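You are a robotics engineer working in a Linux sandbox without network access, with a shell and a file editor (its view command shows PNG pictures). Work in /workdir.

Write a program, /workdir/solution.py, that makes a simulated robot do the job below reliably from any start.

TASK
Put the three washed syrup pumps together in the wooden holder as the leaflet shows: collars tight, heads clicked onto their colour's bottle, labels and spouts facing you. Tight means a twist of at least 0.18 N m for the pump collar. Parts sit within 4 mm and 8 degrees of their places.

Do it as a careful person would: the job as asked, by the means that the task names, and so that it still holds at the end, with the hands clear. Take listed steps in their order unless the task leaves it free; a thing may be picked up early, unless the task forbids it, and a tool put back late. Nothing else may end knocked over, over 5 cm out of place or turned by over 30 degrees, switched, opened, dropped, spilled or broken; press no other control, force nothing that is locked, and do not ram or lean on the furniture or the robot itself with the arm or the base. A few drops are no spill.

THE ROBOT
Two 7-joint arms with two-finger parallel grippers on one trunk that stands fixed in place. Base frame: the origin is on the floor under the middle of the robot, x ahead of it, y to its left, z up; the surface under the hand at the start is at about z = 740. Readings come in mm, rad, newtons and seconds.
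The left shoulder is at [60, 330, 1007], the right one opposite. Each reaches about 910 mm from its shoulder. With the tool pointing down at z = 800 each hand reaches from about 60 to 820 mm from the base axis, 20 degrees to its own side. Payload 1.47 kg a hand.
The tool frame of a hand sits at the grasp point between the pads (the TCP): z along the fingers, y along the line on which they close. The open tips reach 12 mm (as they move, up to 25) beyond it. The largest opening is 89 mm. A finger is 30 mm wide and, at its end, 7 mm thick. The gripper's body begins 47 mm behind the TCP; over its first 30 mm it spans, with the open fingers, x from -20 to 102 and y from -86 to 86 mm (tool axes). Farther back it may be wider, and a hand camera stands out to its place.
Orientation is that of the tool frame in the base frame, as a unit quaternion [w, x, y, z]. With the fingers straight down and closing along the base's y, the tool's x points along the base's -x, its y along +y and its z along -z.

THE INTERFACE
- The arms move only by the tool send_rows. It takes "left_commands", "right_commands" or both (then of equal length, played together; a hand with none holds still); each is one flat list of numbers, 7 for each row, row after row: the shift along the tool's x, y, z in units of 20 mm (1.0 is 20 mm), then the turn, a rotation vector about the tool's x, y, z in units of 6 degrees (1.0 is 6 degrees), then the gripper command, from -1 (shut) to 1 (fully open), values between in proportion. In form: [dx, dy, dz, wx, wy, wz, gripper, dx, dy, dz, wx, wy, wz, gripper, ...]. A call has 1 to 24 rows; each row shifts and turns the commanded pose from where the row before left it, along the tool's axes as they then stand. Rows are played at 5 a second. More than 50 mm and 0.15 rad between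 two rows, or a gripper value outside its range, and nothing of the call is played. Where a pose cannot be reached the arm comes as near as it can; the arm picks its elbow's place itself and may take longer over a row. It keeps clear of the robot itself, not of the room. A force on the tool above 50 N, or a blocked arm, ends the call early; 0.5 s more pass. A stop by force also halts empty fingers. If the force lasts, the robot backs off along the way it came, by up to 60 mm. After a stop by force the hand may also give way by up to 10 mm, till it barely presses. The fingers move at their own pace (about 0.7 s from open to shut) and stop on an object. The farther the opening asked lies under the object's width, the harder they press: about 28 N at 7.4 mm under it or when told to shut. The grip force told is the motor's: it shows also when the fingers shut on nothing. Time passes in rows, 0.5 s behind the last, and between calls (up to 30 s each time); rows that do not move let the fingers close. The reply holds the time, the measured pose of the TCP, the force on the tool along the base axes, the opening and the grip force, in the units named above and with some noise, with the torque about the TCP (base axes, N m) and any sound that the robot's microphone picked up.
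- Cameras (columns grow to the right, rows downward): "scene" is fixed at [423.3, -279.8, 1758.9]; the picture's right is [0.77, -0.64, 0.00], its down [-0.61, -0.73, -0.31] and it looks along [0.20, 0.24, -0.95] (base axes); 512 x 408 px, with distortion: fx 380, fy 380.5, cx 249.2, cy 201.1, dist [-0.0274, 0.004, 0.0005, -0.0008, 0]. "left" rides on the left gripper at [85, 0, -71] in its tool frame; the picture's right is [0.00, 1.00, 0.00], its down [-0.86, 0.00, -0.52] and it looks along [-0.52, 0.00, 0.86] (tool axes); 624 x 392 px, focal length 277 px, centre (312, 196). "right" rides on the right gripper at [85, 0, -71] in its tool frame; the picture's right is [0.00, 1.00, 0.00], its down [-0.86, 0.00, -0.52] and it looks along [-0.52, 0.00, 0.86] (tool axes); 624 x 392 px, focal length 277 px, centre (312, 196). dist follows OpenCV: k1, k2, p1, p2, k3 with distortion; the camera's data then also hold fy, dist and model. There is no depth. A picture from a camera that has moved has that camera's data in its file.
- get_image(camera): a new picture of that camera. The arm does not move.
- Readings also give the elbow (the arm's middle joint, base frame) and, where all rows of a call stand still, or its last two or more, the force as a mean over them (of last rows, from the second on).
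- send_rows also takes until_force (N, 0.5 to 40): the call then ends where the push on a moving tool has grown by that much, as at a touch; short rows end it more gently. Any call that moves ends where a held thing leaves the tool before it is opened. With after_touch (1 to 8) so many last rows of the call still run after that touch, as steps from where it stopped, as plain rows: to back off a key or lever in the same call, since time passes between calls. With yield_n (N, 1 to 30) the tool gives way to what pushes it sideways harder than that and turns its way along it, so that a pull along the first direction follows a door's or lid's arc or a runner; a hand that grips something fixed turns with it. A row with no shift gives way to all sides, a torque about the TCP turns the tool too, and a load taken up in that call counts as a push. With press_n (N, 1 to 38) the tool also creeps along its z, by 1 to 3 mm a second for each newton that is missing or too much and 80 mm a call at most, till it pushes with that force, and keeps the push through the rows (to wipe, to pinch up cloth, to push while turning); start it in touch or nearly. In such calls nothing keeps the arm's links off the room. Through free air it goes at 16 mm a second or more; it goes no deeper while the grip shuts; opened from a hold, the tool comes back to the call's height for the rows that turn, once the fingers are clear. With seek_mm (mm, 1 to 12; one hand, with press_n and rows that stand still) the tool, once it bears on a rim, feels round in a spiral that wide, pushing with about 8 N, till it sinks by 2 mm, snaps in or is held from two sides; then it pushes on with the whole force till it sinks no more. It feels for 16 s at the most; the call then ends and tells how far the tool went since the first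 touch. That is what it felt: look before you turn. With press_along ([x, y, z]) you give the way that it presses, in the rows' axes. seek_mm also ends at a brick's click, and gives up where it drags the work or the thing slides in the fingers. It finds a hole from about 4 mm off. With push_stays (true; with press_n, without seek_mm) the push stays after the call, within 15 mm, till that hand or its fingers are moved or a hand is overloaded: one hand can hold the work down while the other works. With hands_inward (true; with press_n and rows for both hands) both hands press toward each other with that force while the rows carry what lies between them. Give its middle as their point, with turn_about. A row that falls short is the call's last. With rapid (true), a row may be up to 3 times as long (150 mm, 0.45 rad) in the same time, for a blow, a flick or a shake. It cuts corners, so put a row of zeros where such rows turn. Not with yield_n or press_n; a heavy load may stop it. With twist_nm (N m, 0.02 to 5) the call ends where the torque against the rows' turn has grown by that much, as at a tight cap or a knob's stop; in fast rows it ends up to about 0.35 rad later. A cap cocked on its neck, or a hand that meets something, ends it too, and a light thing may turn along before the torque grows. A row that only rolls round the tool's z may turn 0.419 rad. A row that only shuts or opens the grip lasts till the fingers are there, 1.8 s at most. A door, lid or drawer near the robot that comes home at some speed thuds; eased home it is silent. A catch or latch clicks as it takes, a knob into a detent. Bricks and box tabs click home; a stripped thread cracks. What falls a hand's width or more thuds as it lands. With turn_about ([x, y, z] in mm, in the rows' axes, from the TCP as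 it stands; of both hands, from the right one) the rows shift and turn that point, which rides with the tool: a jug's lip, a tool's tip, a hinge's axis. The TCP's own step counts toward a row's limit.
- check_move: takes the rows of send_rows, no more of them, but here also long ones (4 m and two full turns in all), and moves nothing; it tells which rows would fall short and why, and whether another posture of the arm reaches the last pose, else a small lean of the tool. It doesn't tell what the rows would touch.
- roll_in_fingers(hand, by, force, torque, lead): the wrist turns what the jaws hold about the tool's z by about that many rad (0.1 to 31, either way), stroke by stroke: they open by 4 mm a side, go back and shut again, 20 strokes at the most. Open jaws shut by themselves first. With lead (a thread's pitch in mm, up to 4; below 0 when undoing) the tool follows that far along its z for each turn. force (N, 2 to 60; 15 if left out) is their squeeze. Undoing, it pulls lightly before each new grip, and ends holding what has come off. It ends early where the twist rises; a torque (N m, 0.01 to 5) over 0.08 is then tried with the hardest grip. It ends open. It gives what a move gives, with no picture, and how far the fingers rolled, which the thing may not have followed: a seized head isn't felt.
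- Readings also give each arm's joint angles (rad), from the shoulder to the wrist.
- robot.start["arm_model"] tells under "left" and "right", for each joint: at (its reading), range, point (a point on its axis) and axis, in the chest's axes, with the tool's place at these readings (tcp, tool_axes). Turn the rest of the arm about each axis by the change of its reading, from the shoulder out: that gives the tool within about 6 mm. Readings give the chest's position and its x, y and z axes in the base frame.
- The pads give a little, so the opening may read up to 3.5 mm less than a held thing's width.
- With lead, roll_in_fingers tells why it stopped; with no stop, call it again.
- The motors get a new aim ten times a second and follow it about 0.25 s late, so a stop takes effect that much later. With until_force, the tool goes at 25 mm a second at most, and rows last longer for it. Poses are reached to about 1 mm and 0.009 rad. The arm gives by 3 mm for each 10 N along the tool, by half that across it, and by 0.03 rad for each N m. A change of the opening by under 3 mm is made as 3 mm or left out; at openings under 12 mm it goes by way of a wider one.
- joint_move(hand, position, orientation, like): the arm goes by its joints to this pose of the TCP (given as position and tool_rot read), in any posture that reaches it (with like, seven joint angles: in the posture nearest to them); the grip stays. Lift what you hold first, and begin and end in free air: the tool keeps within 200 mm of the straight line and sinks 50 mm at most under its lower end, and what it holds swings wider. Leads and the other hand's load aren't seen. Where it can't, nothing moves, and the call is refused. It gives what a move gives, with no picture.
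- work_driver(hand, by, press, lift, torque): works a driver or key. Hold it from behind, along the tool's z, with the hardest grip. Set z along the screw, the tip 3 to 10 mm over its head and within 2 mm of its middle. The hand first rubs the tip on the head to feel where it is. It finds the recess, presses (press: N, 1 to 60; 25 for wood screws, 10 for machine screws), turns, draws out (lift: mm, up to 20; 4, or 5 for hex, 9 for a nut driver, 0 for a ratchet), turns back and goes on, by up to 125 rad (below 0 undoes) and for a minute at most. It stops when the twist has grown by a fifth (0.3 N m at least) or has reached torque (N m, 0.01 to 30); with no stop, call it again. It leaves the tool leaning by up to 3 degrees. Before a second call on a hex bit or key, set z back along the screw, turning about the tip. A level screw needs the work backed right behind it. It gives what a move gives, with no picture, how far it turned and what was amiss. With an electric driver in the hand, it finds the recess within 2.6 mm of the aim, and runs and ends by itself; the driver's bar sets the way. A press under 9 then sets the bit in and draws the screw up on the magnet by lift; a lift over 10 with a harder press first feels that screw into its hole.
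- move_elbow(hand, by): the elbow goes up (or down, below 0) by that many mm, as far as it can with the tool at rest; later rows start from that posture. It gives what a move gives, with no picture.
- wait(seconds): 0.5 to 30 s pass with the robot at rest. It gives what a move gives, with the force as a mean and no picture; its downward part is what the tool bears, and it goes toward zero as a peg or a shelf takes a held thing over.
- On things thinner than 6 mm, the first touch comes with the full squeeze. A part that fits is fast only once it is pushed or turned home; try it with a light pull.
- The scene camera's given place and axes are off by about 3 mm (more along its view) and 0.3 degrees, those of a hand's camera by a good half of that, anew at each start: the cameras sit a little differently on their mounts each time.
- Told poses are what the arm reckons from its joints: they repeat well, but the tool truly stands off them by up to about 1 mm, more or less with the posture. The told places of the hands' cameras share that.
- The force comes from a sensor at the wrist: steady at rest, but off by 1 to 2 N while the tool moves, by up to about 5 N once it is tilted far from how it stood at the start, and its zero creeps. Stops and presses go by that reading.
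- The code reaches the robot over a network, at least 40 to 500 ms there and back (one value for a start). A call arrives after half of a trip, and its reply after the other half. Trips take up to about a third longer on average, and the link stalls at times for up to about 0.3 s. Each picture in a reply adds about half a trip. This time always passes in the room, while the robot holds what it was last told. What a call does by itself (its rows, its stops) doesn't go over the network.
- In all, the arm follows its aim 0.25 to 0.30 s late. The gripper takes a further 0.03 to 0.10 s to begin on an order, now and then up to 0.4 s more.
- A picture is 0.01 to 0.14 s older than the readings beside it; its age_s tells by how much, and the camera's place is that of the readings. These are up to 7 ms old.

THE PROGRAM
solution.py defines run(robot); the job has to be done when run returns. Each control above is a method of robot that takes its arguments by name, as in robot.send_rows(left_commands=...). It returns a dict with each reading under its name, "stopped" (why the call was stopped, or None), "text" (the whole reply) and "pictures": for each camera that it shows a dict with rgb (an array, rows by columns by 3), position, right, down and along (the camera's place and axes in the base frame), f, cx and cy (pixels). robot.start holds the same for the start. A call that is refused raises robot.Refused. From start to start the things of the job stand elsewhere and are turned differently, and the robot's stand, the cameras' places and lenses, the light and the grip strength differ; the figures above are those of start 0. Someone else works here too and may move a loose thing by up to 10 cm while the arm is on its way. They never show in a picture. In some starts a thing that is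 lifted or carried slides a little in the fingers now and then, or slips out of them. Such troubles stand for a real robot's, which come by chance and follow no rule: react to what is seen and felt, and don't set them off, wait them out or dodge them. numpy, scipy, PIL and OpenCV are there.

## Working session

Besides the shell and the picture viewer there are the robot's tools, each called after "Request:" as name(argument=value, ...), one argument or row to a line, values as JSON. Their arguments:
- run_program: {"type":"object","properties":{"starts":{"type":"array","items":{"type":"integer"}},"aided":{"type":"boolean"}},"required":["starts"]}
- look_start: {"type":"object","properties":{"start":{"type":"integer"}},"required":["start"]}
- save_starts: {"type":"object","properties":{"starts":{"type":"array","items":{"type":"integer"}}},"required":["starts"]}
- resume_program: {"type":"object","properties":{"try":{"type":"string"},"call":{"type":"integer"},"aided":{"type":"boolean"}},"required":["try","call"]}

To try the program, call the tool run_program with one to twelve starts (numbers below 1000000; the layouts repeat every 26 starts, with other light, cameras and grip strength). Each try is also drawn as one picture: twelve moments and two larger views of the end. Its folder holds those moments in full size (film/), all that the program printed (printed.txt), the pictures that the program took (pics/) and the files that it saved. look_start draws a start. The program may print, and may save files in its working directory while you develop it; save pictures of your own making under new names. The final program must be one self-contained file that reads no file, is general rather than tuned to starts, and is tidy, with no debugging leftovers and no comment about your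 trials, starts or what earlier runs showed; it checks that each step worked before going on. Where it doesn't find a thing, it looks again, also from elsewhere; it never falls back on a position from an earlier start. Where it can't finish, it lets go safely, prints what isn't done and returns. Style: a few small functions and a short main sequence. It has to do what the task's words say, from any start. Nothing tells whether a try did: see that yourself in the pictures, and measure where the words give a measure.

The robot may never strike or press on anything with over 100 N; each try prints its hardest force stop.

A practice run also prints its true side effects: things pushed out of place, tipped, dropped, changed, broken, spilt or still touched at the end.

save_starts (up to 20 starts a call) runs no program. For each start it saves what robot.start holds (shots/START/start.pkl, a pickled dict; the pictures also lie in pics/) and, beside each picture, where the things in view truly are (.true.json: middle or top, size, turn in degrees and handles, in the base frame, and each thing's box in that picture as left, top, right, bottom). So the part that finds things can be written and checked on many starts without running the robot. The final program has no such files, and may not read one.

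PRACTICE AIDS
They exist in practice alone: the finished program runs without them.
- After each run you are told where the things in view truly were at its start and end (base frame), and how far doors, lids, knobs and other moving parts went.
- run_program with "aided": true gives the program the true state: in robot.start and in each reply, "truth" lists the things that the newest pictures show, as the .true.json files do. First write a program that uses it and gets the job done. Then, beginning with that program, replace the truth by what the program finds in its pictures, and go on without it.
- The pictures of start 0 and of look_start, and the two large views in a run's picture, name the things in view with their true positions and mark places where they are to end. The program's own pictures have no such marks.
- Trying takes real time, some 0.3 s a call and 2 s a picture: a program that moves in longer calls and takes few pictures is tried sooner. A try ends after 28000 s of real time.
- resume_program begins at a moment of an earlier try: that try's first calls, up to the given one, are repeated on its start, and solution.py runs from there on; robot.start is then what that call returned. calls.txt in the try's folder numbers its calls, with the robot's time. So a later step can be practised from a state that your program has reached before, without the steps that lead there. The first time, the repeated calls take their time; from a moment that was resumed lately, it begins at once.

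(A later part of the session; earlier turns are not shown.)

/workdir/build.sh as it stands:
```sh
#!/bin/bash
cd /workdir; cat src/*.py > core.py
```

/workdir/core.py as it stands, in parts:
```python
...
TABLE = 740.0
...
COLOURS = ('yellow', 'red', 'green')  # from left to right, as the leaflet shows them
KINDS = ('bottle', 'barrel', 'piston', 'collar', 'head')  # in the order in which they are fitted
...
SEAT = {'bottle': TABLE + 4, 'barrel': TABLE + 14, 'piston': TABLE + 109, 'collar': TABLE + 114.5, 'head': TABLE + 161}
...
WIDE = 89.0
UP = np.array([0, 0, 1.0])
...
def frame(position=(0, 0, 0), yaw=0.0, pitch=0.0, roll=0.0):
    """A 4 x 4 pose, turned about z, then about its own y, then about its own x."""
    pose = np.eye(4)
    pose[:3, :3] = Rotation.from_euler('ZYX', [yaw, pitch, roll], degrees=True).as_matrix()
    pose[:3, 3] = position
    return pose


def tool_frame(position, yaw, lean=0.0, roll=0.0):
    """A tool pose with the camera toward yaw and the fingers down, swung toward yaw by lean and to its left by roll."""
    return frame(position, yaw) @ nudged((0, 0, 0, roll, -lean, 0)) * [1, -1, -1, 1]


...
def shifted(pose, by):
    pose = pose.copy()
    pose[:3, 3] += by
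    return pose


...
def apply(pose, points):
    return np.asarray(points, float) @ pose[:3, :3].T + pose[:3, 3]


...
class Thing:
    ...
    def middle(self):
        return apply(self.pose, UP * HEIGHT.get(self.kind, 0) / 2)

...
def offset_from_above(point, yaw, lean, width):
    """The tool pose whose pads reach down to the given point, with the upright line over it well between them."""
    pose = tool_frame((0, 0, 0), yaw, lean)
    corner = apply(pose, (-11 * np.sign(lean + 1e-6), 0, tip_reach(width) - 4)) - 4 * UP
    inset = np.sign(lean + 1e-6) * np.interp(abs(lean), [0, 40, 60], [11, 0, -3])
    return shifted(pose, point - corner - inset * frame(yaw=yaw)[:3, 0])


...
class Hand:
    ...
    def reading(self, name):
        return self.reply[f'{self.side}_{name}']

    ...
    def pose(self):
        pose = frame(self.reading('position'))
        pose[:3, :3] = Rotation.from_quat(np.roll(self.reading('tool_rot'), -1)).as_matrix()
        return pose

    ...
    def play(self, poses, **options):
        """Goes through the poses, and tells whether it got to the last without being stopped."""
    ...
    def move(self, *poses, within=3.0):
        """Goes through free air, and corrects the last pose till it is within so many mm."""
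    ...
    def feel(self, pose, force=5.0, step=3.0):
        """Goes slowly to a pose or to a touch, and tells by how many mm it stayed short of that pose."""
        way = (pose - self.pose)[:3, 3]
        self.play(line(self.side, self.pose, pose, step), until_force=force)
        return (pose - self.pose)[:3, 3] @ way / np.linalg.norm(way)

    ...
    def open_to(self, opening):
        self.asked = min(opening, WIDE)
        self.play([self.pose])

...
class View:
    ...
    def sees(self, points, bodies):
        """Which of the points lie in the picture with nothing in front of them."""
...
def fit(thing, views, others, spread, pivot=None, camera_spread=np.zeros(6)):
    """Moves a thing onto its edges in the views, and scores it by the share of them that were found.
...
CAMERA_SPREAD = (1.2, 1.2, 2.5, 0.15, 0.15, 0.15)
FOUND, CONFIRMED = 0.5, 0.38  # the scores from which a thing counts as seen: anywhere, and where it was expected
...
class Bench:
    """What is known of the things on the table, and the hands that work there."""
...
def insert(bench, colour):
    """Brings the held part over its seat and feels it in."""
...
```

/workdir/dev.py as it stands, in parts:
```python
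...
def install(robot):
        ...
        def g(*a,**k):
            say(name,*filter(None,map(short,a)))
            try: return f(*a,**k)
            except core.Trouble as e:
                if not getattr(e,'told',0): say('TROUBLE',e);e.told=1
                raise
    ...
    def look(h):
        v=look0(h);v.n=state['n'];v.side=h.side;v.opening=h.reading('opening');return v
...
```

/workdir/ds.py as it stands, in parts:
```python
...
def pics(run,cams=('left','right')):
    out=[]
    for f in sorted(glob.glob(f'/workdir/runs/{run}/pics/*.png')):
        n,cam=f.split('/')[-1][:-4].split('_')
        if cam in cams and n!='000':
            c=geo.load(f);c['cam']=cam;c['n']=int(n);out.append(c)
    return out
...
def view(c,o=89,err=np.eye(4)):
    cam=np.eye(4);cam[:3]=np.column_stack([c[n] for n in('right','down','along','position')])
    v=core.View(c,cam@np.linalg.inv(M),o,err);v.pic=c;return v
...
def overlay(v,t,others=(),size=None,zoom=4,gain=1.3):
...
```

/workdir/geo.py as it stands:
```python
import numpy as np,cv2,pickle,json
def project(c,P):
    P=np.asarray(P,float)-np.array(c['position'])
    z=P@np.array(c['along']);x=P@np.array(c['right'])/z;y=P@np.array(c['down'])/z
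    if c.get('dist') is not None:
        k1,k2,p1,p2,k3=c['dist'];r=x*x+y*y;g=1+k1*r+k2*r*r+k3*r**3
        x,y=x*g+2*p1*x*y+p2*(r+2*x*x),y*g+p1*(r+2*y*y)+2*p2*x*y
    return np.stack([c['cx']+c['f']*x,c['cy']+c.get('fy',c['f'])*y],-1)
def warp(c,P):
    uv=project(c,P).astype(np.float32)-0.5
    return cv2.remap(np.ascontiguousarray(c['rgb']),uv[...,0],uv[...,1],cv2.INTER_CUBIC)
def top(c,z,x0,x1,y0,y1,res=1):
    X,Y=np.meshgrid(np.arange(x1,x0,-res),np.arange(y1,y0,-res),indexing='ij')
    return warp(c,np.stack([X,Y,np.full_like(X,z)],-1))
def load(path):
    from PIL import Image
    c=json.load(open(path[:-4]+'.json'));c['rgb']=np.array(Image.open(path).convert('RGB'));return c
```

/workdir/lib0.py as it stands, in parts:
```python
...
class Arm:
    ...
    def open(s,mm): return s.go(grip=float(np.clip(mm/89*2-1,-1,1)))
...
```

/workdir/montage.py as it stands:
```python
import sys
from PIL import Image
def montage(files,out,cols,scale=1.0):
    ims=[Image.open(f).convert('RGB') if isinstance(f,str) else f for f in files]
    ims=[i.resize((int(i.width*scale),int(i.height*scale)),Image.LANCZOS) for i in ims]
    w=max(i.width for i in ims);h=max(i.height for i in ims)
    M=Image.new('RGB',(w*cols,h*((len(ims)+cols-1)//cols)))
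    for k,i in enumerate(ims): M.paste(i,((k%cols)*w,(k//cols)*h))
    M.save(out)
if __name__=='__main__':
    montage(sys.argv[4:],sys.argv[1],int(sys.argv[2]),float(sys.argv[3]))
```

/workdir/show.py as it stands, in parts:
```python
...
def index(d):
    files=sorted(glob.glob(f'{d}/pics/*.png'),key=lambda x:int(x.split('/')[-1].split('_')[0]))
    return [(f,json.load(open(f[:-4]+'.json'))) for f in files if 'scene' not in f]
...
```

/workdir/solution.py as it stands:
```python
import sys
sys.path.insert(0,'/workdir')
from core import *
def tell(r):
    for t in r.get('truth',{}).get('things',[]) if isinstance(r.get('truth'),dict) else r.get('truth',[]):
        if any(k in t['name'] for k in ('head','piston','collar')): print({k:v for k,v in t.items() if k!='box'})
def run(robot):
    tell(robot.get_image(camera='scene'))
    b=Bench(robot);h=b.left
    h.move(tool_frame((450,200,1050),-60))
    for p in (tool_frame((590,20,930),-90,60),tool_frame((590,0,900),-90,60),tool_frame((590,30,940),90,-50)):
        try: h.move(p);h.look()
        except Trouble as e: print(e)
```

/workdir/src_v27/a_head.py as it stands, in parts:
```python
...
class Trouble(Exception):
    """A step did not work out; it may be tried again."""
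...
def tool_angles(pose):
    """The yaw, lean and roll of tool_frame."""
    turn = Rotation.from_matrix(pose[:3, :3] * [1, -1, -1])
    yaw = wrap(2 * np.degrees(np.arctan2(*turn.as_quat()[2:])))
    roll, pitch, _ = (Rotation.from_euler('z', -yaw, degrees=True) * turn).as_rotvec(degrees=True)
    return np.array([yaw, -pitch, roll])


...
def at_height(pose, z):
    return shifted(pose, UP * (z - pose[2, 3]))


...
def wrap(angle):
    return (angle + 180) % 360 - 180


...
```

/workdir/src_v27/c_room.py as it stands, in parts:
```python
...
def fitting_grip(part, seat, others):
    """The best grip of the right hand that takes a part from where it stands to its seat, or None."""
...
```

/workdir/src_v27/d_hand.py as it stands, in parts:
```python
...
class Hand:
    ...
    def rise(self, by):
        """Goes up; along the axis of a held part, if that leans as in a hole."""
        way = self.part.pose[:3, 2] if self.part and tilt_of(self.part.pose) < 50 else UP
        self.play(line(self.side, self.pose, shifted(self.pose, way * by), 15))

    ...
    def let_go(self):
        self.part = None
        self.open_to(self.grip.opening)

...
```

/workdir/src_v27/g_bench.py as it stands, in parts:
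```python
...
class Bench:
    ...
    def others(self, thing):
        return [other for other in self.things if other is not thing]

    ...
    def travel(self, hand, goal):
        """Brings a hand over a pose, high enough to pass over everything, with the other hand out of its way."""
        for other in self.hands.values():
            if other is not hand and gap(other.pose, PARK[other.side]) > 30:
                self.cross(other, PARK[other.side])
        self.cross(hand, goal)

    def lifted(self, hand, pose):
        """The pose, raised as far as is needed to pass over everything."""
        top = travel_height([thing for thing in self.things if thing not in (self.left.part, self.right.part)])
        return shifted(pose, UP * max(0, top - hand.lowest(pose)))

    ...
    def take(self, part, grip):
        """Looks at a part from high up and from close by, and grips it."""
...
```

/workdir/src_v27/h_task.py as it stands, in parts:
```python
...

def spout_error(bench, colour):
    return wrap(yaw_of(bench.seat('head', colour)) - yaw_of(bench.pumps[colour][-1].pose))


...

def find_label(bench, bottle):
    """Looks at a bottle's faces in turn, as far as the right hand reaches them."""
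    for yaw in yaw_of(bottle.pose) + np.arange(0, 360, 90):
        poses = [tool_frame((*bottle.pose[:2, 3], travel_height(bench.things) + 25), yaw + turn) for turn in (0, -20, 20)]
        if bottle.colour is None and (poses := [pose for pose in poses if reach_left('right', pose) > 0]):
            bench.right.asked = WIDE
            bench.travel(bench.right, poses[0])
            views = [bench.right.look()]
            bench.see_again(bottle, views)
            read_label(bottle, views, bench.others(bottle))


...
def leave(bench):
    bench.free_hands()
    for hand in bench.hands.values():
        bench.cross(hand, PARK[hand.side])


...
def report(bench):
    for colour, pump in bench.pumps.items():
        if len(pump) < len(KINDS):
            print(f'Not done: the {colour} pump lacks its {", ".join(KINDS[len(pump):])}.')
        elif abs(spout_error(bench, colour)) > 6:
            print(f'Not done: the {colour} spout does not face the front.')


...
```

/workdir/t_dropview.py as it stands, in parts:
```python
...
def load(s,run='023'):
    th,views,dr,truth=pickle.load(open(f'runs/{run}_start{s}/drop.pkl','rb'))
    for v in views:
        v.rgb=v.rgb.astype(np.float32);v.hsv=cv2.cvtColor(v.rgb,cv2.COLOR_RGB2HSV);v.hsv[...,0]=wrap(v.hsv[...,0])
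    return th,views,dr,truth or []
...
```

```bash
cd /workdir && python - <<'E'
from PIL import Image
import glob,json,numpy as np,geo,montage,core
fs=sorted(glob.glob('runs/028_start400/pics/*left.png'),key=lambda f:int(f.split('/')[-1].split('_')[0]))[-3:]
ims=[]
for f in fs:
    c=geo.load(f);P=np.array([590,-109,895.])-c['position'];z=P@np.array(c['along']);u=312+277*P@np.array(c['right'])/z;v=196+277*P@np.array(c['down'])/z
    h=int(277*55/z);ims.append(Image.open(f).crop((u-h,v-h,u+h,v+h)).resize((400,400),Image.BICUBIC));print(f[-13:],np.round(c['position']),round(z))
montage.montage(ims[-8:],'v/a.png',3)
E
grep -h -A28 's\] insert' runs/022_start312/log.txt | grep -A28 -B1 'see_held head' | head -34 | cut -c1-150
```

```text
/872_left.png [ 590.   38. 1039.] 197
/874_left.png [ 589.   19. 1009.] 162
/877_left.png [590. 138. 921.] 248
[365 871s] set_down left [405.  199.3 740. ]
[367 874s]   fit#88 see_held head 0.67 top [405.5 198.5 954.3] d [ 0.  -0.4  0.6] r [-0.1 -0.1  1. ] tilt 0.2 yaw 160
[370 885s]    ! touch 
[370 885s]   feel [404.9 199.8 763.4] err [ 0.7 -0.   4.9] F [-0.2  0.9 -0.2] op 28.1 [-22.   0.  -0.]
[371 886s]   open 46 -> 46.3 [405.6 199.8 768.2] F [-0.1  0.7 -0.8]
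[371 886s] take head:red@[405.8 199.3 740. ] grip(right,w26,o46,c3)
[374 895s]   fit#89 take head 0.85 top [405.8 198.5 764.5] d [ 0.  -0.8  0.5] r [ 0.1 -0.5 -0.3] tilt 0.5 yaw 159
[376 897s]   fit#90 take head 0.83 top [405.2 198.7 763.4] d [-0.6  0.2 -1.1] r [-1.2 -1.4 -0.1] tilt 2.2 yaw 159
[376 897s]   fit#91 take head 0.84 top [405.4 198.7 763.7] d [ 0.3 -0.   0.3] r [-0.3  0.2  0. ] tilt 2.3 yaw 159
[378 901s]   feel [405.3 198.8 768.6] err [ 0.6 -0.5  0. ] F [0.  0.2 0.3] op 46.3 [-21.   2.  -1.]
--
[380 904s] insert red
[382 907s]   fit#92 see_held head 0.78 top [ 514.1 -101.4  955.7] d [-0.1 -0.5  0.5] r [-0.   0.4  0.1] tilt 0.2 yaw -180
[382 907s]   fit#93 insert collar 0.82 top [ 550.4 -100.7  881.8] d [0.9 0.3 0.3] r [0.1 0.6 0. ] tilt 0.7 yaw -60
[388 915s]   feel [ 551.  -100.2  937.8] err [ 0.4 -0.4  1.6] F [-0.2  0.4  1.2] op 28.1 [ 0.  0. -0.]
[389 916s]   feel [ 551.  -100.2  937.8] err [0.1 0.1 0.6] F [0.  0.3 2.8] op 28.1 [-0.  0. -0.]
[389 916s] click_on
[390 917s]   press [ 551.7 -100.4  937.9] F [-0.3  0.4  5.9]
[391 918s]   press [ 551.9 -100.3  937.4] F [-0.7  0.7  8.2]
[392 919s]   press [ 551.7 -100.4  937. ] F [-0.4  0.6  9.9]
[393 920s]   press [ 551.5 -100.6  935.4] F [-0.9  0.5 11. ]
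[394 920s]   press [ 551.8 -100.6  935.2] F [-1.6  0.5 14.6]
[395 921s]   press [ 552.4 -100.5  935.1] F [-2.   0.1 16.3]
[396 922s]   press [ 552.6 -100.5  934. ] F [-2.4  0.6 16.9]
[397 923s]   press [ 553.1 -100.4  933.1] F [-2.4  1.2 21.1]
[398 924s]    ! None heard: snap
[398 924s]   press [ 552.5 -100.5  929.7] F [-2.3  0.  18.2]
[399 926s]   open 46 -> 46.3 [ 552.5 -100.5  929.7] F [ 0.   0.4 -0.2]
[399 926s] inspect head:red@[ 552.  -100.9  900.9] red
[402 928s]   fit#94 inspect head 0.68 top [ 550.5 -100.5  926.4] d [0.1 0.1 1.4] r [ 0.1  0.1 -0.6] tilt 0.1 yaw 179
[402 928s] mount head:yellow@[721.4 -50.5 740.5]
[402 928s] relay head:yellow@[721.4 -50.5 740.5] [549.6 -10.7 901. ]
[402 928s] take head:yellow@[721.4 -50.5 740.5] grip(left,w26,o46,c13)
[405 938s]   fit#95 take head 0.87 top [720.9 -50.2 764.3] d [-0.5  0.3 -0.1] r [0.4 0.7 0.2] tilt 0.8 yaw 155
```

View /workdir/v/a.png

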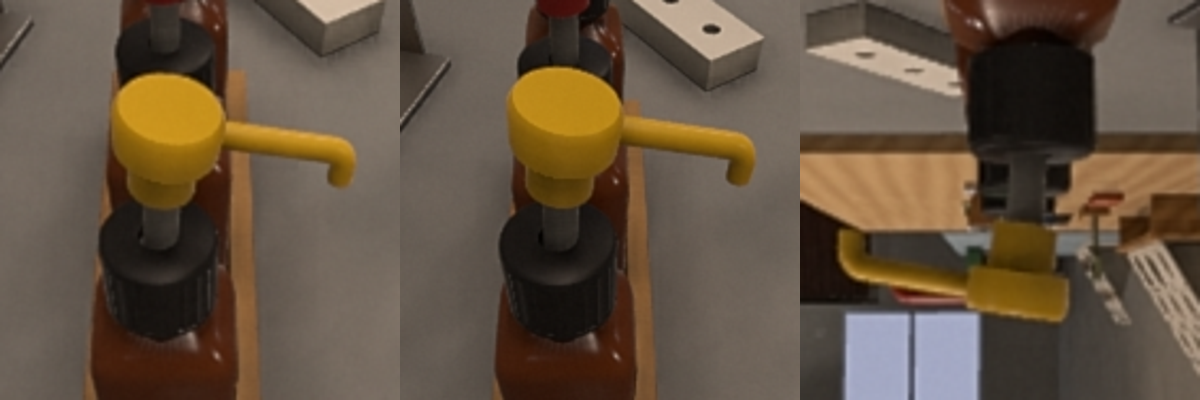

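```bash
cd /workdir && cat > exp_head.py <<'E'
import sys
sys.path.insert(0,'/workdir')
from core import *
np.set_printoptions(precision=1,suppress=True)
def things(r):
    t=r.get('truth',[]);return t.get('things',[]) if isinstance(t,dict) else t
def tell(robot,h,what,y):
    T=things(robot.get_image(camera='scene'))+things(robot.get_image(camera='right'));o={}
    for t in T:
        if any(k in t['name'] for k in ('head','piston')) and abs(t['centre'][1]-y)<20: o[t['name'][-6:]]=(t['centre'],t['tilt'],t['yaw'])
    print(what,h.pose[:3,3],np.array(h.reading('wrist_force')),np.array(h.reading('torque'))*100,o)
def run(robot):
    b=Bench(robot);h=b.right;y=-109
    h.asked=46;h.move(tool_frame((450,-300,1080),0),tool_frame((600,y,1000),0));tell(robot,h,'before',y)
    up=frame((600,y,901.5),180);off=offset_from_above((0,0,4),180,0,26)
    tipped=up@frame((1.2,0,0),pitch=8)
    h.move(tipped@off@frame((0,0,-30)),within=.5);h.feel(tipped@off);h.open_to(0);tell(robot,h,'gripped',y)
    h.move(up@off,within=.4);tell(robot,h,'righted',y)
    h.open_to(46);robot.wait(seconds=2);tell(robot,h,'released',y)
    h.open_to(0);tell(robot,h,'gripped',y)
    for k in range(6):
        h.play([shifted(h.pose,UP*-2)]);print(h.pose[:3,3],h.reading('wrist_force'),'snap' in h.reply['text'])
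    tell(robot,h,'pressed',y)
    h.move(up@off,within=.4);h.open_to(46);robot.wait(seconds=2);tell(robot,h,'released',y)
    h.open_to(0);h.move(up@frame((-1,0,0),pitch=-5)@off,within=.4);tell(robot,h,'back',y)
    h.open_to(46);robot.wait(seconds=2);tell(robot,h,'released',y)
    robot.wait(seconds=30);tell(robot,h,'later',y)
E
echo "import sys; sys.path.insert(0,'/workdir')
from exp_head import run" > solution.py
```

```text
(no output)
```

Request:
resume_program(
  try="027_start400",
  call=801,
  aided=true,
)

```text
start 400: the program ran to its end; ended at 2214 s after 54 calls; force stops 0; side effects: none; picture: runs/029_start400/film.png
truly, at the start (base frame, mm): vanilla pump bottle middle [453.0, -66.0, 803.0], turned 89.0 degrees; pump barrel middle [782.0, -316.0, 816.0], turned -108.0 degrees; pump piston middle [505.0, -435.0, 776.0], turned -57.0 degrees; cherry pump bottle middle [812.0, -164.0, 803.0], turned 126.0 degrees; pump barrel middle [766.0, -364.0, 816.0], turned -108.0 degrees; pump piston middle [532.0, -477.0, 776.0], turned -57.0 degrees; mint pump bottle middle [509.0, -163.0, 803.0], turned 172.0 degrees; pump barrel middle [750.0, -411.0, 816.0], turned -108.0 degrees; pump piston middle [560.0, -519.0, 776.0], turned -57.0 degrees; pump collar middle [763.0, 183.0, 753.0], turned -110.0 degrees; yellow pump head middle [670.0, -43.0, 752.0], turned 80.0 degrees; pump collar middle [769.0, -46.0, 753.0], turned -36.0 degrees; red pump head middle [536.0, -67.0, 752.0], turned 17.0 degrees; pump collar middle [442.0, 207.0, 753.0], turned 125.0 degrees; green pump head middle [709.0, -147.0, 752.0], turned 11.0 degrees; peg board middle [580.0, 80.0, 756.0], turned -90.0 degrees
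truly, at the end (base frame, mm): vanilla pump bottle middle [600.0, -109.0, 807.0], turned -90.0 degrees; pump piston middle [600.0, -109.0, 881.0], turned -20.0 degrees; cherry pump bottle middle [601.0, -199.0, 807.0], turned -90.0 degrees; mint pump bottle middle [601.0, -290.0, 807.0], turned -89.0 degrees; pump piston middle [600.0, -199.0, 881.0], turned -19.0 degrees; pump collar middle [601.0, -199.0, 868.0], turned -178.0 degrees; yellow pump head middle [582.0, -109.0, 914.0], turned -89.0 degrees; pump collar middle [601.0, -290.0, 868.0], turned 146.0 degrees; red pump head middle [582.0, -199.0, 914.0], turned -90.0 degrees; pump collar middle [600.0, -109.0, 868.0], turned 161.0 degrees; green pump head middle [582.0, -291.0, 913.0], turned -89.0 degrees; peg board middle [580.0, 80.0, 756.0], turned -90.0 degrees; drying stand middle [766.0, -364.0, 805.0], turned -108.0 degrees; leaflet middle [969.0, -200.0, 973.0], turned -90.0 degrees; piston holder middle [532.0, -477.0, 752.0], turned -57.0 degrees
before [ 598.  -108.8 1000.8] [-0.4 -0.9 -0.1] [15. -4. -1.] {'piston': ([600.0, -109.0, 881.0], 3, -20.0), 'p head': ([579.0, -109.0, 911.0], 8, -89.0)}
gripped [ 595.2 -108.5  930. ] [-0.4 -0.5  0.3] [11. -3.  2.] {'piston': ([600.0, -109.0, 881.0], 3, -20.0), 'p head': ([579.0, -108.0, 911.0], 8, -90.0)}
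righted [ 600.  -109.2  930.2] [-0.3 -1.2  0.5] [14. -7.  0.] {'piston': ([599.0, -109.0, 881.0], 2, -20.0), 'p head': ([581.0, -109.0, 913.0], 1, -89.0)}
released [ 600.  -109.2  930.2] [-0.2 -0.9  0. ] [14. -2. -1.] {'piston': ([599.0, -109.0, 881.0], 0, -20.0), 'p head': ([580.0, -109.0, 913.0], 2, -90.0)}
gripped [ 600.  -109.1  930.3] [-0.4 -1.1  0.1] [17. -4.  0.] {'piston': ([599.0, -109.0, 881.0], 1, -20.0), 'p head': ([580.0, -109.0, 913.0], 2, -89.0)}
[ 600.  -109.1  929.9] [-0.8, -1.1, 2.7] False
[ 601.1 -108.9  930.1] [-1.5, -1.7, 5.5] False
[ 601.4 -109.   930. ] [-1.8, -1.4, 8.1] False
[ 601.5 -108.9  930. ] [-2.0, -2.1, 10.6] False
[ 601.7 -108.7  930. ] [-2.8, -2.5, 13.3] False
[ 602.2 -108.6  929.9] [-2.9, -2.5, 15.4] False
pressed [ 602.2 -108.6  929.9] [-2.9 -2.5 15.4] [12. 12.  0.] {'piston': ([601.0, -108.0, 881.0], 1, -20.0), 'p head': ([583.0, -108.0, 912.0], 2, -89.0)}
released [ 599.8 -109.3  929.9] [-0.7 -0.8  0.3] [12. -9.  0.] {'piston': ([600.0, -109.0, 881.0], 0, -20.0), 'p head': ([581.0, -109.0, 913.0], 1, -89.0)}
back [ 603.4 -109.1  929.7] [ 0.3 -0.5 10. ] [28. -7. -3.] {'piston': ([600.0, -109.0, 881.0], 2, -20.0), 'p head': ([584.0, -109.0, 914.0], 5, -89.0)}
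released [ 603.  -109.4  929.7] [-0.3 -1.   0.1] [15. -4. -2.] {'piston': ([600.0, -109.0, 881.0], 0, -20.0), 'p head': ([582.0, -109.0, 914.0], 2, -89.0)}
later [ 603.  -109.4  929.7] [-0.3 -1.   0.1] [15. -4. -2.] {'piston': ([600.0, -109.0, 881.0], 0, -20.0), 'p head': ([582.0, -109.0, 914.0], 2, -89.0)}
```

```bash
cd /workdir && cat > t_tmp.py <<'E'
import sys,glob
from ds import *
from core import *
import montage
np.set_printoptions(precision=1,suppress=True)
def go(run,P,first,hx):
    C=pics(run,('right',));close=[view(c) for c in C[6:10]]
    H=Thing('holder',frame((*hx,TABLE)));err=fit(H,close,[],(2,3,0,0,0,.5),camera_spread=CAMERA_SPREAD);print(H.pose[:3,3],H.score,err[:3,3])
    ims=[]
    for c in C:
        if c['n']<first: continue
        v=view(c,46,err);col=Thing('collar',frame((*P,SEAT['collar'])));h=Thing('head',frame((*P,SEAT['head']+.5),180))
        if not(v.sees(h.middle[None]+15*UP,[])[0] and np.linalg.norm(v.eye-h.middle)<260): continue
        fit(col,[v],[h],(1,1,.3,.3,.3,0))
        fit(h,[v],[col],(.5,.5,.7,3,4,3),pivot=frame((*P,SEAT['head']-20)))
        print(c['n'],v.eye,'collar',col.pose[:3,3],'head foot',h.pose[:3,3],'axis',h.pose[:3,2]*57.3,'mid',apply(h.pose,(18,0,12)),round(h.score,2))
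        ims.append(overlay(v,h,[col]))
    return ims
ims=go('027_start400',(600,-109),820,(600,-199))
montage.montage([i for i in ims if i],'v/a.png',4)
E
python t_tmp.py
```

```text
[ 599.6 -199.7  740. ] 0.9781281491970402 [1.5 0.6 0.6]
820 [ 551.2 -107.5 1039.2] collar [ 600.  -108.8  854.6] head foot [ 597.5 -109.1  901.3] axis [-5.5  0.2 57. ] mid [ 578.5 -109.1  911.5] 0.73
822 [ 441.   -24.1 1009.4] collar [ 599.8 -109.3  854.6] head foot [ 597.4 -109.   901.8] axis [-7.1 -0.2 56.9] mid [ 578.1 -108.9  911.5] 0.79
844 [ 644.6 -180.2 1042.5] collar [ 600.6 -109.3  854.7] head foot [ 598.4 -109.7  902.2] axis [-4.3 -0.2 57.1] mid [ 579.6 -110.6  912.8] 0.62
865 [ 645.5 -178.8 1041.9] collar [ 600.5 -109.3  854.6] head foot [ 598.4 -109.7  902.1] axis [-4.5 -0.4 57.1] mid [ 579.6 -110.6  912.6] 0.66
```

View /workdir/v/a.png

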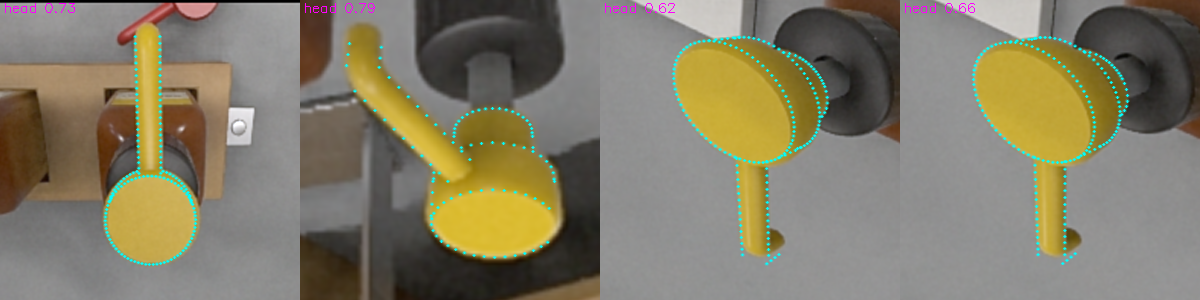

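```bash
cd /workdir && python - <<'E'
p='src/h_task.py';s=open(p).read()
i=s.index('def spout_error');j=s.index('def find_label')
s=s[:i]+'''def head_error(bench, colour):
    """How far a head is off its seat, as a share of the 4 mm and 8 degrees allowed."""
    off, middle = np.linalg.inv(bench.seat('head', colour)) @ bench.pumps[colour][-1].pose, (18, 0, 12)
    return max(np.linalg.norm(apply(off, middle) - middle) / 4, np.degrees(Rotation.from_matrix(off[:3, :3]).magnitude()) / 8)


def measure_head(bench, colour):
    head, seat, views = bench.pumps[colour][-1], bench.seat('head', colour), []
    for yaw in (-90, 90):
        bench.right.asked = WIDE
        bench.travel(bench.right, tool_frame(apply(seat, (10, -yaw / 4, 0)), yaw))
        views.append(bench.right.look())
    for _ in range(2):
        fit(head, views, bench.others(head), (0.6, 0.6, 0.8, 3, 4, 8), pivot=shifted(seat, -20 * UP))
    if head.score < CONFIRMED:
        raise Trouble(f'the {colour} head does not show on its pump')
    return head_error(bench, colour)


def straighten(bench, colour):
    """Rights a head that leans on its piston or whose spout does not face the robot."""
    head, seat, hand = bench.pumps[colour][-1], bench.seat('head', colour), bench.right
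    error = measure_head(bench, colour)
    for _ in range(3):
        if error > 0.5 and (grip := fitting_grip(head, seat, bench.others(head))):
            bench.take(head, grip)
            hand.part, head.pose = None, at_height(seat, head.pose[2, 3])
            hand.move(head.pose @ grip.offset, within=0.4)
            hand.let_go()
            error = measure_head(bench, colour)
    if error > 0.8:
        raise Trouble(f'the {colour} head stands crooked')


'''+s[j:]
s=s.replace('''        elif abs(spout_error(bench, colour)) > 6:
            print(f'Not done: the {colour} spout does not face the front.')''','''        elif head_error(bench, colour) > 0.8:
            print(f'Not done: the {colour} head stands crooked.')''')
open(p,'w').write(s)
E
./build.sh
cat > exp_head2.py <<'E'
from exp_head import *
import dev,core,ds
def run(robot):
    r,say=dev.install(robot);b=Bench(r)
    C=ds.pics('027_start400',('right',));H=Thing('holder',frame((600,-199,TABLE)));b.right.mount_error=fit(H,[ds.view(c) for c in C[6:10]],[],(2,3,0,0,0,.5),camera_spread=CAMERA_SPREAD)
    b.holder=H;b.things=[H,Thing('leaflet',H.pose@frame((255,0,0)))]
    for c in COLOURS:
        b.pumps[c]=[Thing(k,b.seat(k,c),c if k in('head','bottle') else None) for k in KINDS];b.things+=b.pumps[c]
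    for c in COLOURS:
        core.straighten(b,c);tell(robot,b.right,f'{c} {head_error(b,c):.2f} {apply(b.pumps[c][-1].pose,(18,0,12))}',b.seat('head',c)[1,3])
    # turn and tip two heads, and right them again
    for c,t in (('red',frame(yaw=15,pitch=6)),('green',frame((0,1.5,0),yaw=-9,roll=-5))):
        head=b.pumps[c][-1];g=fitting_grip(head,b.seat('head',c),b.others(head));b.take(head,g);b.right.part=None
        b.right.move(head.pose@t@g.offset);b.right.let_go();tell(robot,b.right,'bent',head.pose[1,3])
        core.straighten(b,c);tell(robot,b.right,f'{c} {head_error(b,c):.2f} {apply(b.pumps[c][-1].pose,(18,0,12))}',b.seat('head',c)[1,3])
    leave(b)
E
echo "import sys; sys.path.insert(0,'/workdir')
from exp_head2 import run" > solution.py
```

```text
(no output)
```

Request:
resume_program(
  try="027_start400",
  call=801,
  aided=true,
)

```text
start 400: the program ran to its end; ended at 2320 s after 108 calls; force stops 0; side effects: none; picture: runs/030_start400/film.png
truly, at the start (base frame, mm): vanilla pump bottle middle [453.0, -66.0, 803.0], turned 89.0 degrees; pump barrel middle [782.0, -316.0, 816.0], turned -108.0 degrees; pump piston middle [505.0, -435.0, 776.0], turned -57.0 degrees; cherry pump bottle middle [812.0, -164.0, 803.0], turned 126.0 degrees; pump barrel middle [766.0, -364.0, 816.0], turned -108.0 degrees; pump piston middle [532.0, -477.0, 776.0], turned -57.0 degrees; mint pump bottle middle [509.0, -163.0, 803.0], turned 172.0 degrees; pump barrel middle [750.0, -411.0, 816.0], turned -108.0 degrees; pump piston middle [560.0, -519.0, 776.0], turned -57.0 degrees; pump collar middle [763.0, 183.0, 753.0], turned -110.0 degrees; yellow pump head middle [670.0, -43.0, 752.0], turned 80.0 degrees; pump collar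 middle [769.0, -46.0, 753.0], turned -36.0 degrees; red pump head middle [536.0, -67.0, 752.0], turned 17.0 degrees; pump collar middle [442.0, 207.0, 753.0], turned 125.0 degrees; green pump head middle [709.0, -147.0, 752.0], turned 11.0 degrees; peg board middle [580.0, 80.0, 756.0], turned -90.0 degrees
truly, at the end (base frame, mm): vanilla pump bottle middle [599.0, -109.0, 807.0], turned -90.0 degrees; cherry pump bottle middle [600.0, -199.0, 807.0], turned -90.0 degrees; mint pump bottle middle [600.0, -290.0, 807.0], turned -90.0 degrees; pump collar middle [600.0, -199.0, 868.0], turned -178.0 degrees; yellow pump head middle [581.0, -109.0, 913.0], turned -90.0 degrees; pump collar middle [600.0, -290.0, 868.0], turned 146.0 degrees; red pump head middle [581.0, -198.0, 913.0], turned -90.0 degrees; pump collar middle [599.0, -109.0, 868.0], turned 161.0 degrees; green pump head middle [581.0, -290.0, 913.0], turned -91.0 degrees; piston holder middle [532.0, -477.0, 752.0], turned -57.0 degrees
yellow 0.46 [ 580.2 -108.9  912.6] [590.8 -86.8 969.5] [-0.1 -0.9 -0.2] [14. -2.  0.] {'piston': ([599.0, -109.0, 881.0], 0, -20.0), 'p head': ([581.0, -109.0, 913.0], 1, -90.0)}
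red 0.22 [ 582.  -199.   913.1] [ 590.  -177.1  968.2] [ 0.1 -1.   0.2] [16.  2.  0.] {'piston': ([600.0, -199.0, 881.0], 0, -19.0), 'p head': ([582.0, -199.0, 914.0], 2, -90.0)}
green 0.25 [ 581.7 -290.5  912.7] [ 590.  -267.   968.3] [ 0.  -0.9  0. ] [15.  0.  0.] {'piston': ([600.0, -290.0, 881.0], 0, -38.0), 'p head': ([582.0, -291.0, 913.0], 1, -89.0)}
bent [ 598.1 -199.9  930.8] [-0.5 -0.9  0.1] [15. -8.  1.] {'piston': ([600.0, -199.0, 881.0], 3, -4.0), 'p head': ([581.0, -204.0, 912.0], 4, -75.0)}
red 0.41 [ 580.6 -198.5  912.5] [ 590.3 -177.3  968.6] [-0.3 -1.   0.1] [17. -3.  0.] {'piston': ([600.0, -199.0, 881.0], 0, -19.0), 'p head': ([581.0, -198.0, 913.0], 1, -90.0)}
bent [ 599.4 -296.3  929.9] [-0.4 -0.8  0.3] [13. -6. -1.] {'piston': ([601.0, -290.0, 881.0], 1, -46.0), 'p head': ([583.0, -287.0, 913.0], 2, -97.0)}
green 0.42 [ 580.6 -290.1  912.6] [ 589.4 -267.4  968.5] [-0.2 -1.1  0.2] [18. -2.  0.] {'piston': ([599.0, -290.0, 881.0], 0, -40.0), 'p head': ([581.0, -290.0, 913.0], 1, -91.0)}
```

```bash
cd /workdir && grep -E 'straighten|measure_head|TROUBLE|wound|posture' runs/030_start400/log.txt | cut -c1-140
```

```text
[0 0s] straighten yellow
[5 2132s]   fit#1 measure_head head 0.71 top [ 594.7 -108.9  924.7] d [ 5.  -0.8 -0.3] r [0.7 7.9 0.5] tilt 7.9 yaw -180
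[5 2132s]   fit#2 measure_head head 0.73 top [ 594.7 -109.   924.7] d [-0.   0.1  0.1] r [-0.5  0.4 -0. ] tilt 8.3 yaw -180
[23 2164s]   fit#4 measure_head head 0.82 top [ 598.  -109.   924.8] d [ 1.7 -0.8 -0.7] r [ 0.1  1.1 -0. ] tilt 1.1 yaw 180
[23 2164s]   fit#5 measure_head head 0.81 top [ 598.  -109.   924.8] d [-0.  0. -0.] r [-0.5 -0.3 -0.1] tilt 0.9 yaw 180
[23 2164s] straighten red
[29 2180s]   fit#6 measure_head head 0.77 top [ 600.2 -199.2  924.8] d [-0.6 -0.5 -0.2] r [-0.1 -0.9 -0.5] tilt 0.9 yaw 179
[29 2180s]   fit#7 measure_head head 0.78 top [ 600.2 -199.3  924.8] d [-0.1  0.  -0. ] r [-0.4 -0.   0. ] tilt 1.1 yaw 179
[29 2180s] straighten green
[35 2197s]   fit#8 measure_head head 0.83 top [ 599.5 -290.4  925. ] d [ 0.   0.6 -0. ] r [-1.1  0.7  1.3] tilt 1.3 yaw -179
[35 2197s]   fit#9 measure_head head 0.82 top [ 599.5 -290.4  925. ] d [-0.  0.  0.] r [-0.1  0.1  0. ] tilt 1.5 yaw -179
[43 2212s] straighten red
[48 2225s]   fit#11 measure_head head 0.79 top [ 596.9 -200.   925.1] d [ 4.3  1.3 -0.2] r [-1.8  5.2 14.5] tilt 4.1 yaw -166
[48 2225s]   fit#12 measure_head head 0.77 top [ 597.  -200.   925.1] d [-0.1 -0.   0. ] r [-0.1 -0.1  0.2] tilt 4.1 yaw -166
[60 2250s]   fit#14 measure_head head 0.77 top [ 598.4 -198.4  924.9] d [ 1.2 -1.3 -1.1] r [ 1.   1.3 -0.4] tilt 1.7 yaw 180
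[60 2250s]   fit#15 measure_head head 0.77 top [ 598.4 -198.4  924.9] d [ 0.1 -0.1  0. ] r [0.2 0.  0.1] tilt 1.8 yaw 180
[70 2268s] straighten green
[75 2280s]   fit#17 measure_head head 0.75 top [ 600.1 -289.7  924.7] d [-0.2 -2.  -0.7] r [ 1.5 -1.3 -8.2] tilt 1.2 yaw 173
[75 2280s]   fit#18 measure_head head 0.76 top [ 600.  -289.7  924.7] d [ 0.1  0.  -0. ] r [-0.4 -0.1 -0. ] tilt 1.0 yaw 173
[92 2311s]   fit#20 measure_head head 0.77 top [ 598.4 -291.1  924.9] d [ 1.1  1.4 -0.6] r [-2.5  1.  -1.2] tilt 2.7 yaw 179
[92 2311s]   fit#21 measure_head head 0.78 top [ 598.4 -291.2  924.8] d [-0.1  0.1 -0.1] r [-0.5 -0.2 -0.1] tilt 3.1 yaw 179
```

```bash
cd /workdir && cat > exp_tight.py <<'E'
from exp_head import *
def yaw(robot,y):
    return [t['yaw'] for t in things(robot.get_image(camera='scene'))+things(robot.get_image(camera='right')) if any(k in t['name'] for k in('collar','bottle')) and abs(t['centre'][1]-y)<20][-2:]
def run(robot):
    b=Bench(robot);h=b.right
    for y,way in ((-199,-1),(-290,1)):
        h.asked=60;h.move(b.lifted(h,tool_frame((450,-300,1080),0)),tool_frame((600.5,y,1000),0));h.move(tool_frame((600.5,y,TABLE+152),0),within=.4)
        zero=robot.wait(seconds=1)['right_torque'][2];h.open_to(0);out=[]
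        for k in range(14):
            h.play([h.pose@frame(yaw=-way*1.0)]);t=robot.wait(seconds=.5)['right_torque'][2]-zero
            out.append(f'{tool_angles(h.pose)[0]:.0f}:{t:.2f}'+(str(yaw(robot,y)) if k%4==0 or abs(t)>.22 and way<0 else ''))
            if way<0 and abs(t)>.22: break
        print('tighten' if way<0 else 'undo',*out);h.open_to(60);h.rise(100)
E
echo "import sys; sys.path.insert(0,'/workdir')
from exp_tight import run" > solution.py
```

```text
(no output)
```

Request:
resume_program(
  try="027_start400",
  call=801,
  aided=true,
)

```text
start 400: the program ran to its end; ended at 2200 s after 62 calls; force stops 0; side effects: none; picture: runs/031_start400/film.png
truly, at the start (base frame, mm): vanilla pump bottle middle [453.0, -66.0, 803.0], turned 89.0 degrees; pump barrel middle [782.0, -316.0, 816.0], turned -108.0 degrees; pump piston middle [505.0, -435.0, 776.0], turned -57.0 degrees; cherry pump bottle middle [812.0, -164.0, 803.0], turned 126.0 degrees; pump barrel middle [766.0, -364.0, 816.0], turned -108.0 degrees; pump piston middle [532.0, -477.0, 776.0], turned -57.0 degrees; mint pump bottle middle [509.0, -163.0, 803.0], turned 172.0 degrees; pump barrel middle [750.0, -411.0, 816.0], turned -108.0 degrees; pump piston middle [560.0, -519.0, 776.0], turned -57.0 degrees; pump collar middle [763.0, 183.0, 753.0], turned -110.0 degrees; yellow pump head middle [670.0, -43.0, 752.0], turned 80.0 degrees; pump collar middle [769.0, -46.0, 753.0], turned -36.0 degrees; red pump head middle [536.0, -67.0, 752.0], turned 17.0 degrees; pump collar middle [442.0, 207.0, 753.0], turned 125.0 degrees; green pump head middle [709.0, -147.0, 752.0], turned 11.0 degrees; peg board middle [580.0, 80.0, 756.0], turned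 -90.0 degrees
truly, at the end (base frame, mm): vanilla pump bottle middle [600.0, -109.0, 807.0], turned -90.0 degrees; pump piston middle [600.0, -109.0, 881.0], turned -20.0 degrees; cherry pump bottle middle [600.0, -200.0, 807.0], turned -91.0 degrees; pump piston middle [600.0, -290.0, 881.0], turned -35.0 degrees; mint pump bottle middle [600.0, -290.0, 807.0], turned -88.0 degrees; pump piston middle [600.0, -200.0, 881.0], turned -21.0 degrees; pump collar middle [600.0, -200.0, 868.0], turned -180.0 degrees; yellow pump head middle [579.0, -109.0, 911.0], turned -89.0 degrees; pump collar middle [600.0, -290.0, 869.0], turned 160.0 degrees; red pump head middle [582.0, -199.0, 913.0], turned -92.0 degrees; pump collar middle [600.0, -109.0, 868.0], turned 161.0 degrees; green pump head middle [582.0, -292.0, 913.0], turned -86.0 degrees; drying stand middle [766.0, -364.0, 805.0], turned -108.0 degrees; piston holder middle [532.0, -477.0, 752.0], turned -57.0 degrees; leaflet middle [969.0, -200.0, 973.0], turned -90.0 degrees; peg board middle [580.0, 80.0, 756.0], turned -90.0 degrees
tighten -1:0.03[-91.0, -179.0] -2:0.07 -2:0.27[-92.0, -180.0]
undo 1:-0.02[-88.0, 147.0] 1:-0.18 3:-0.13 4:-0.12 5:-0.09[-88.0, 151.0] 6:-0.05 7:-0.05 8:-0.04 9:-0.04[-88.0, 155.0] 10:-0.03 11:-0.03 12:-0.02 13:-0.02[-88.0, 159.0] 14:-0.02
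```

```bash
cd /workdir && cat > exp_tight.py <<'E'
from exp_head import *
def rel(robot,y):
    T={t['name'][-6:]:t['yaw'] for t in things(robot.get_image(camera='scene'))+things(robot.get_image(camera='right')) if abs(t['centre'][1]-y)<20}
    return wrap(T.get('collar',np.nan)-T.get('bottle',np.nan))
def run(robot):
    b=Bench(robot);h=b.right
    for y,top in ((-109,.36),(-290,.36),(-199,.5)):
        h.asked=60;h.move(b.lifted(h,h.pose),tool_frame((600.5,y,1000),0));h.move(tool_frame((600.5,y,TABLE+152),0),within=.4)
        zero=robot.wait(seconds=1)['right_torque'][2];out=[f'start {rel(robot,y)}'];h.open_to(0)
        for k in range(22):
            h.play([h.pose@frame(yaw=0.7)]);r=robot.wait(seconds=.5);t=r['right_torque'][2]-zero
            out.append(f'{tool_angles(h.pose)[0]:.1f}:{t:.2f}[{rel(robot,y):.0f}]'+('CRACK' if 'crack' in h.reply['text']+r['text'] else ''))
            if abs(t)>top: break
        print(y,*out);h.open_to(60);h.rise(100)
E
```

```text
(no output)
```

Request:
resume_program(
  try="027_start400",
  call=801,
  aided=true,
)

```text
start 400: the program ran to its end; ended at 2328 s after 209 calls; force stops 0; side effects: none; picture: runs/032_start400/film.png
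truly, at the start (base frame, mm): vanilla pump bottle middle [453.0, -66.0, 803.0], turned 89.0 degrees; pump barrel middle [782.0, -316.0, 816.0], turned -108.0 degrees; pump piston middle [505.0, -435.0, 776.0], turned -57.0 degrees; cherry pump bottle middle [812.0, -164.0, 803.0], turned 126.0 degrees; pump barrel middle [766.0, -364.0, 816.0], turned -108.0 degrees; pump piston middle [532.0, -477.0, 776.0], turned -57.0 degrees; mint pump bottle middle [509.0, -163.0, 803.0], turned 172.0 degrees; pump barrel middle [750.0, -411.0, 816.0], turned -108.0 degrees; pump piston middle [560.0, -519.0, 776.0], turned -57.0 degrees; pump collar middle [763.0, 183.0, 753.0], turned -110.0 degrees; yellow pump head middle [670.0, -43.0, 752.0], turned 80.0 degrees; pump collar middle [769.0, -46.0, 753.0], turned -36.0 degrees; red pump head middle [536.0, -67.0, 752.0], turned 17.0 degrees; pump collar middle [442.0, 207.0, 753.0], turned 125.0 degrees; green pump head middle [709.0, -147.0, 752.0], turned 11.0 degrees; peg board middle [580.0, 80.0, 756.0], turned -90.0 degrees
truly, at the end (base frame, mm): vanilla pump bottle middle [600.0, -110.0, 807.0], turned -91.0 degrees; pump piston middle [600.0, -109.0, 881.0], turned -23.0 degrees; cherry pump bottle middle [600.0, -200.0, 807.0], turned -91.0 degrees; pump piston middle [600.0, -290.0, 881.0], turned -42.0 degrees; mint pump bottle middle [600.0, -290.0, 807.0], turned -92.0 degrees; pump piston middle [599.0, -199.0, 881.0], turned -23.0 degrees; pump collar middle [600.0, -200.0, 868.0], turned 178.0 degrees; yellow pump head middle [581.0, -109.0, 912.0], turned -93.0 degrees; pump collar middle [600.0, -290.0, 868.0], turned 140.0 degrees; red pump head middle [581.0, -198.0, 913.0], turned -95.0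 degrees; pump collar middle [600.0, -110.0, 868.0], turned 157.0 degrees; green pump head middle [582.0, -289.0, 913.0], turned -93.0 degrees; drying stand middle [766.0, -364.0, 805.0], turned -108.0 degrees; leaflet middle [969.0, -200.0, 973.0], turned -90.0 degrees; peg board middle [580.0, 80.0, 756.0], turned -90.0 degrees; piston holder middle [532.0, -477.0, 752.0], turned -57.0 degrees
-109 start -109.0 -0.6:0.02[-109] -1.1:0.04[-110] -1.7:0.13[-110] -2.5:0.17[-109] -3.3:0.16[-109] -4.0:0.17[-109] -4.4:0.30[-109] -5.0:0.29[-110] -5.7:0.27[-110] -6.2:0.33[-110] -6.9:0.37[-111]
-290 start -125.0 -0.7:0.00[-124] -1.5:0.00[-124] -2.2:0.01[-125] -2.7:0.11[-124] -3.0:0.28[-125] -3.6:0.29[-125] -4.2:0.30[-126] -4.7:0.33[-126] -5.8:0.36[-127] -6.4:0.36[-127] -6.9:0.35[-128] -7.6:0.37[-128]
-199 start -88.0 -0.8:0.03[-88] -1.3:0.03[-88] -1.6:0.22[-88] -2.1:0.28[-88] -2.7:0.29[-88] -3.4:0.28[-89] -4.4:0.27[-89] -4.9:0.28[-89] -5.8:0.25[-89] -6.4:0.27[-89] -7.1:0.26[-90] -7.9:0.23[-90] -8.5:0.23[-90] -9.3:0.25[-90] -9.9:0.22[-90] -10.4:0.24[-90] -11.5:0.22[-90] -12.2:0.19[-90] -13.0:0.11[-90] -13.8:0.16[-90] -14.5:0.13[-90] -15.2:0.20[-90]
```

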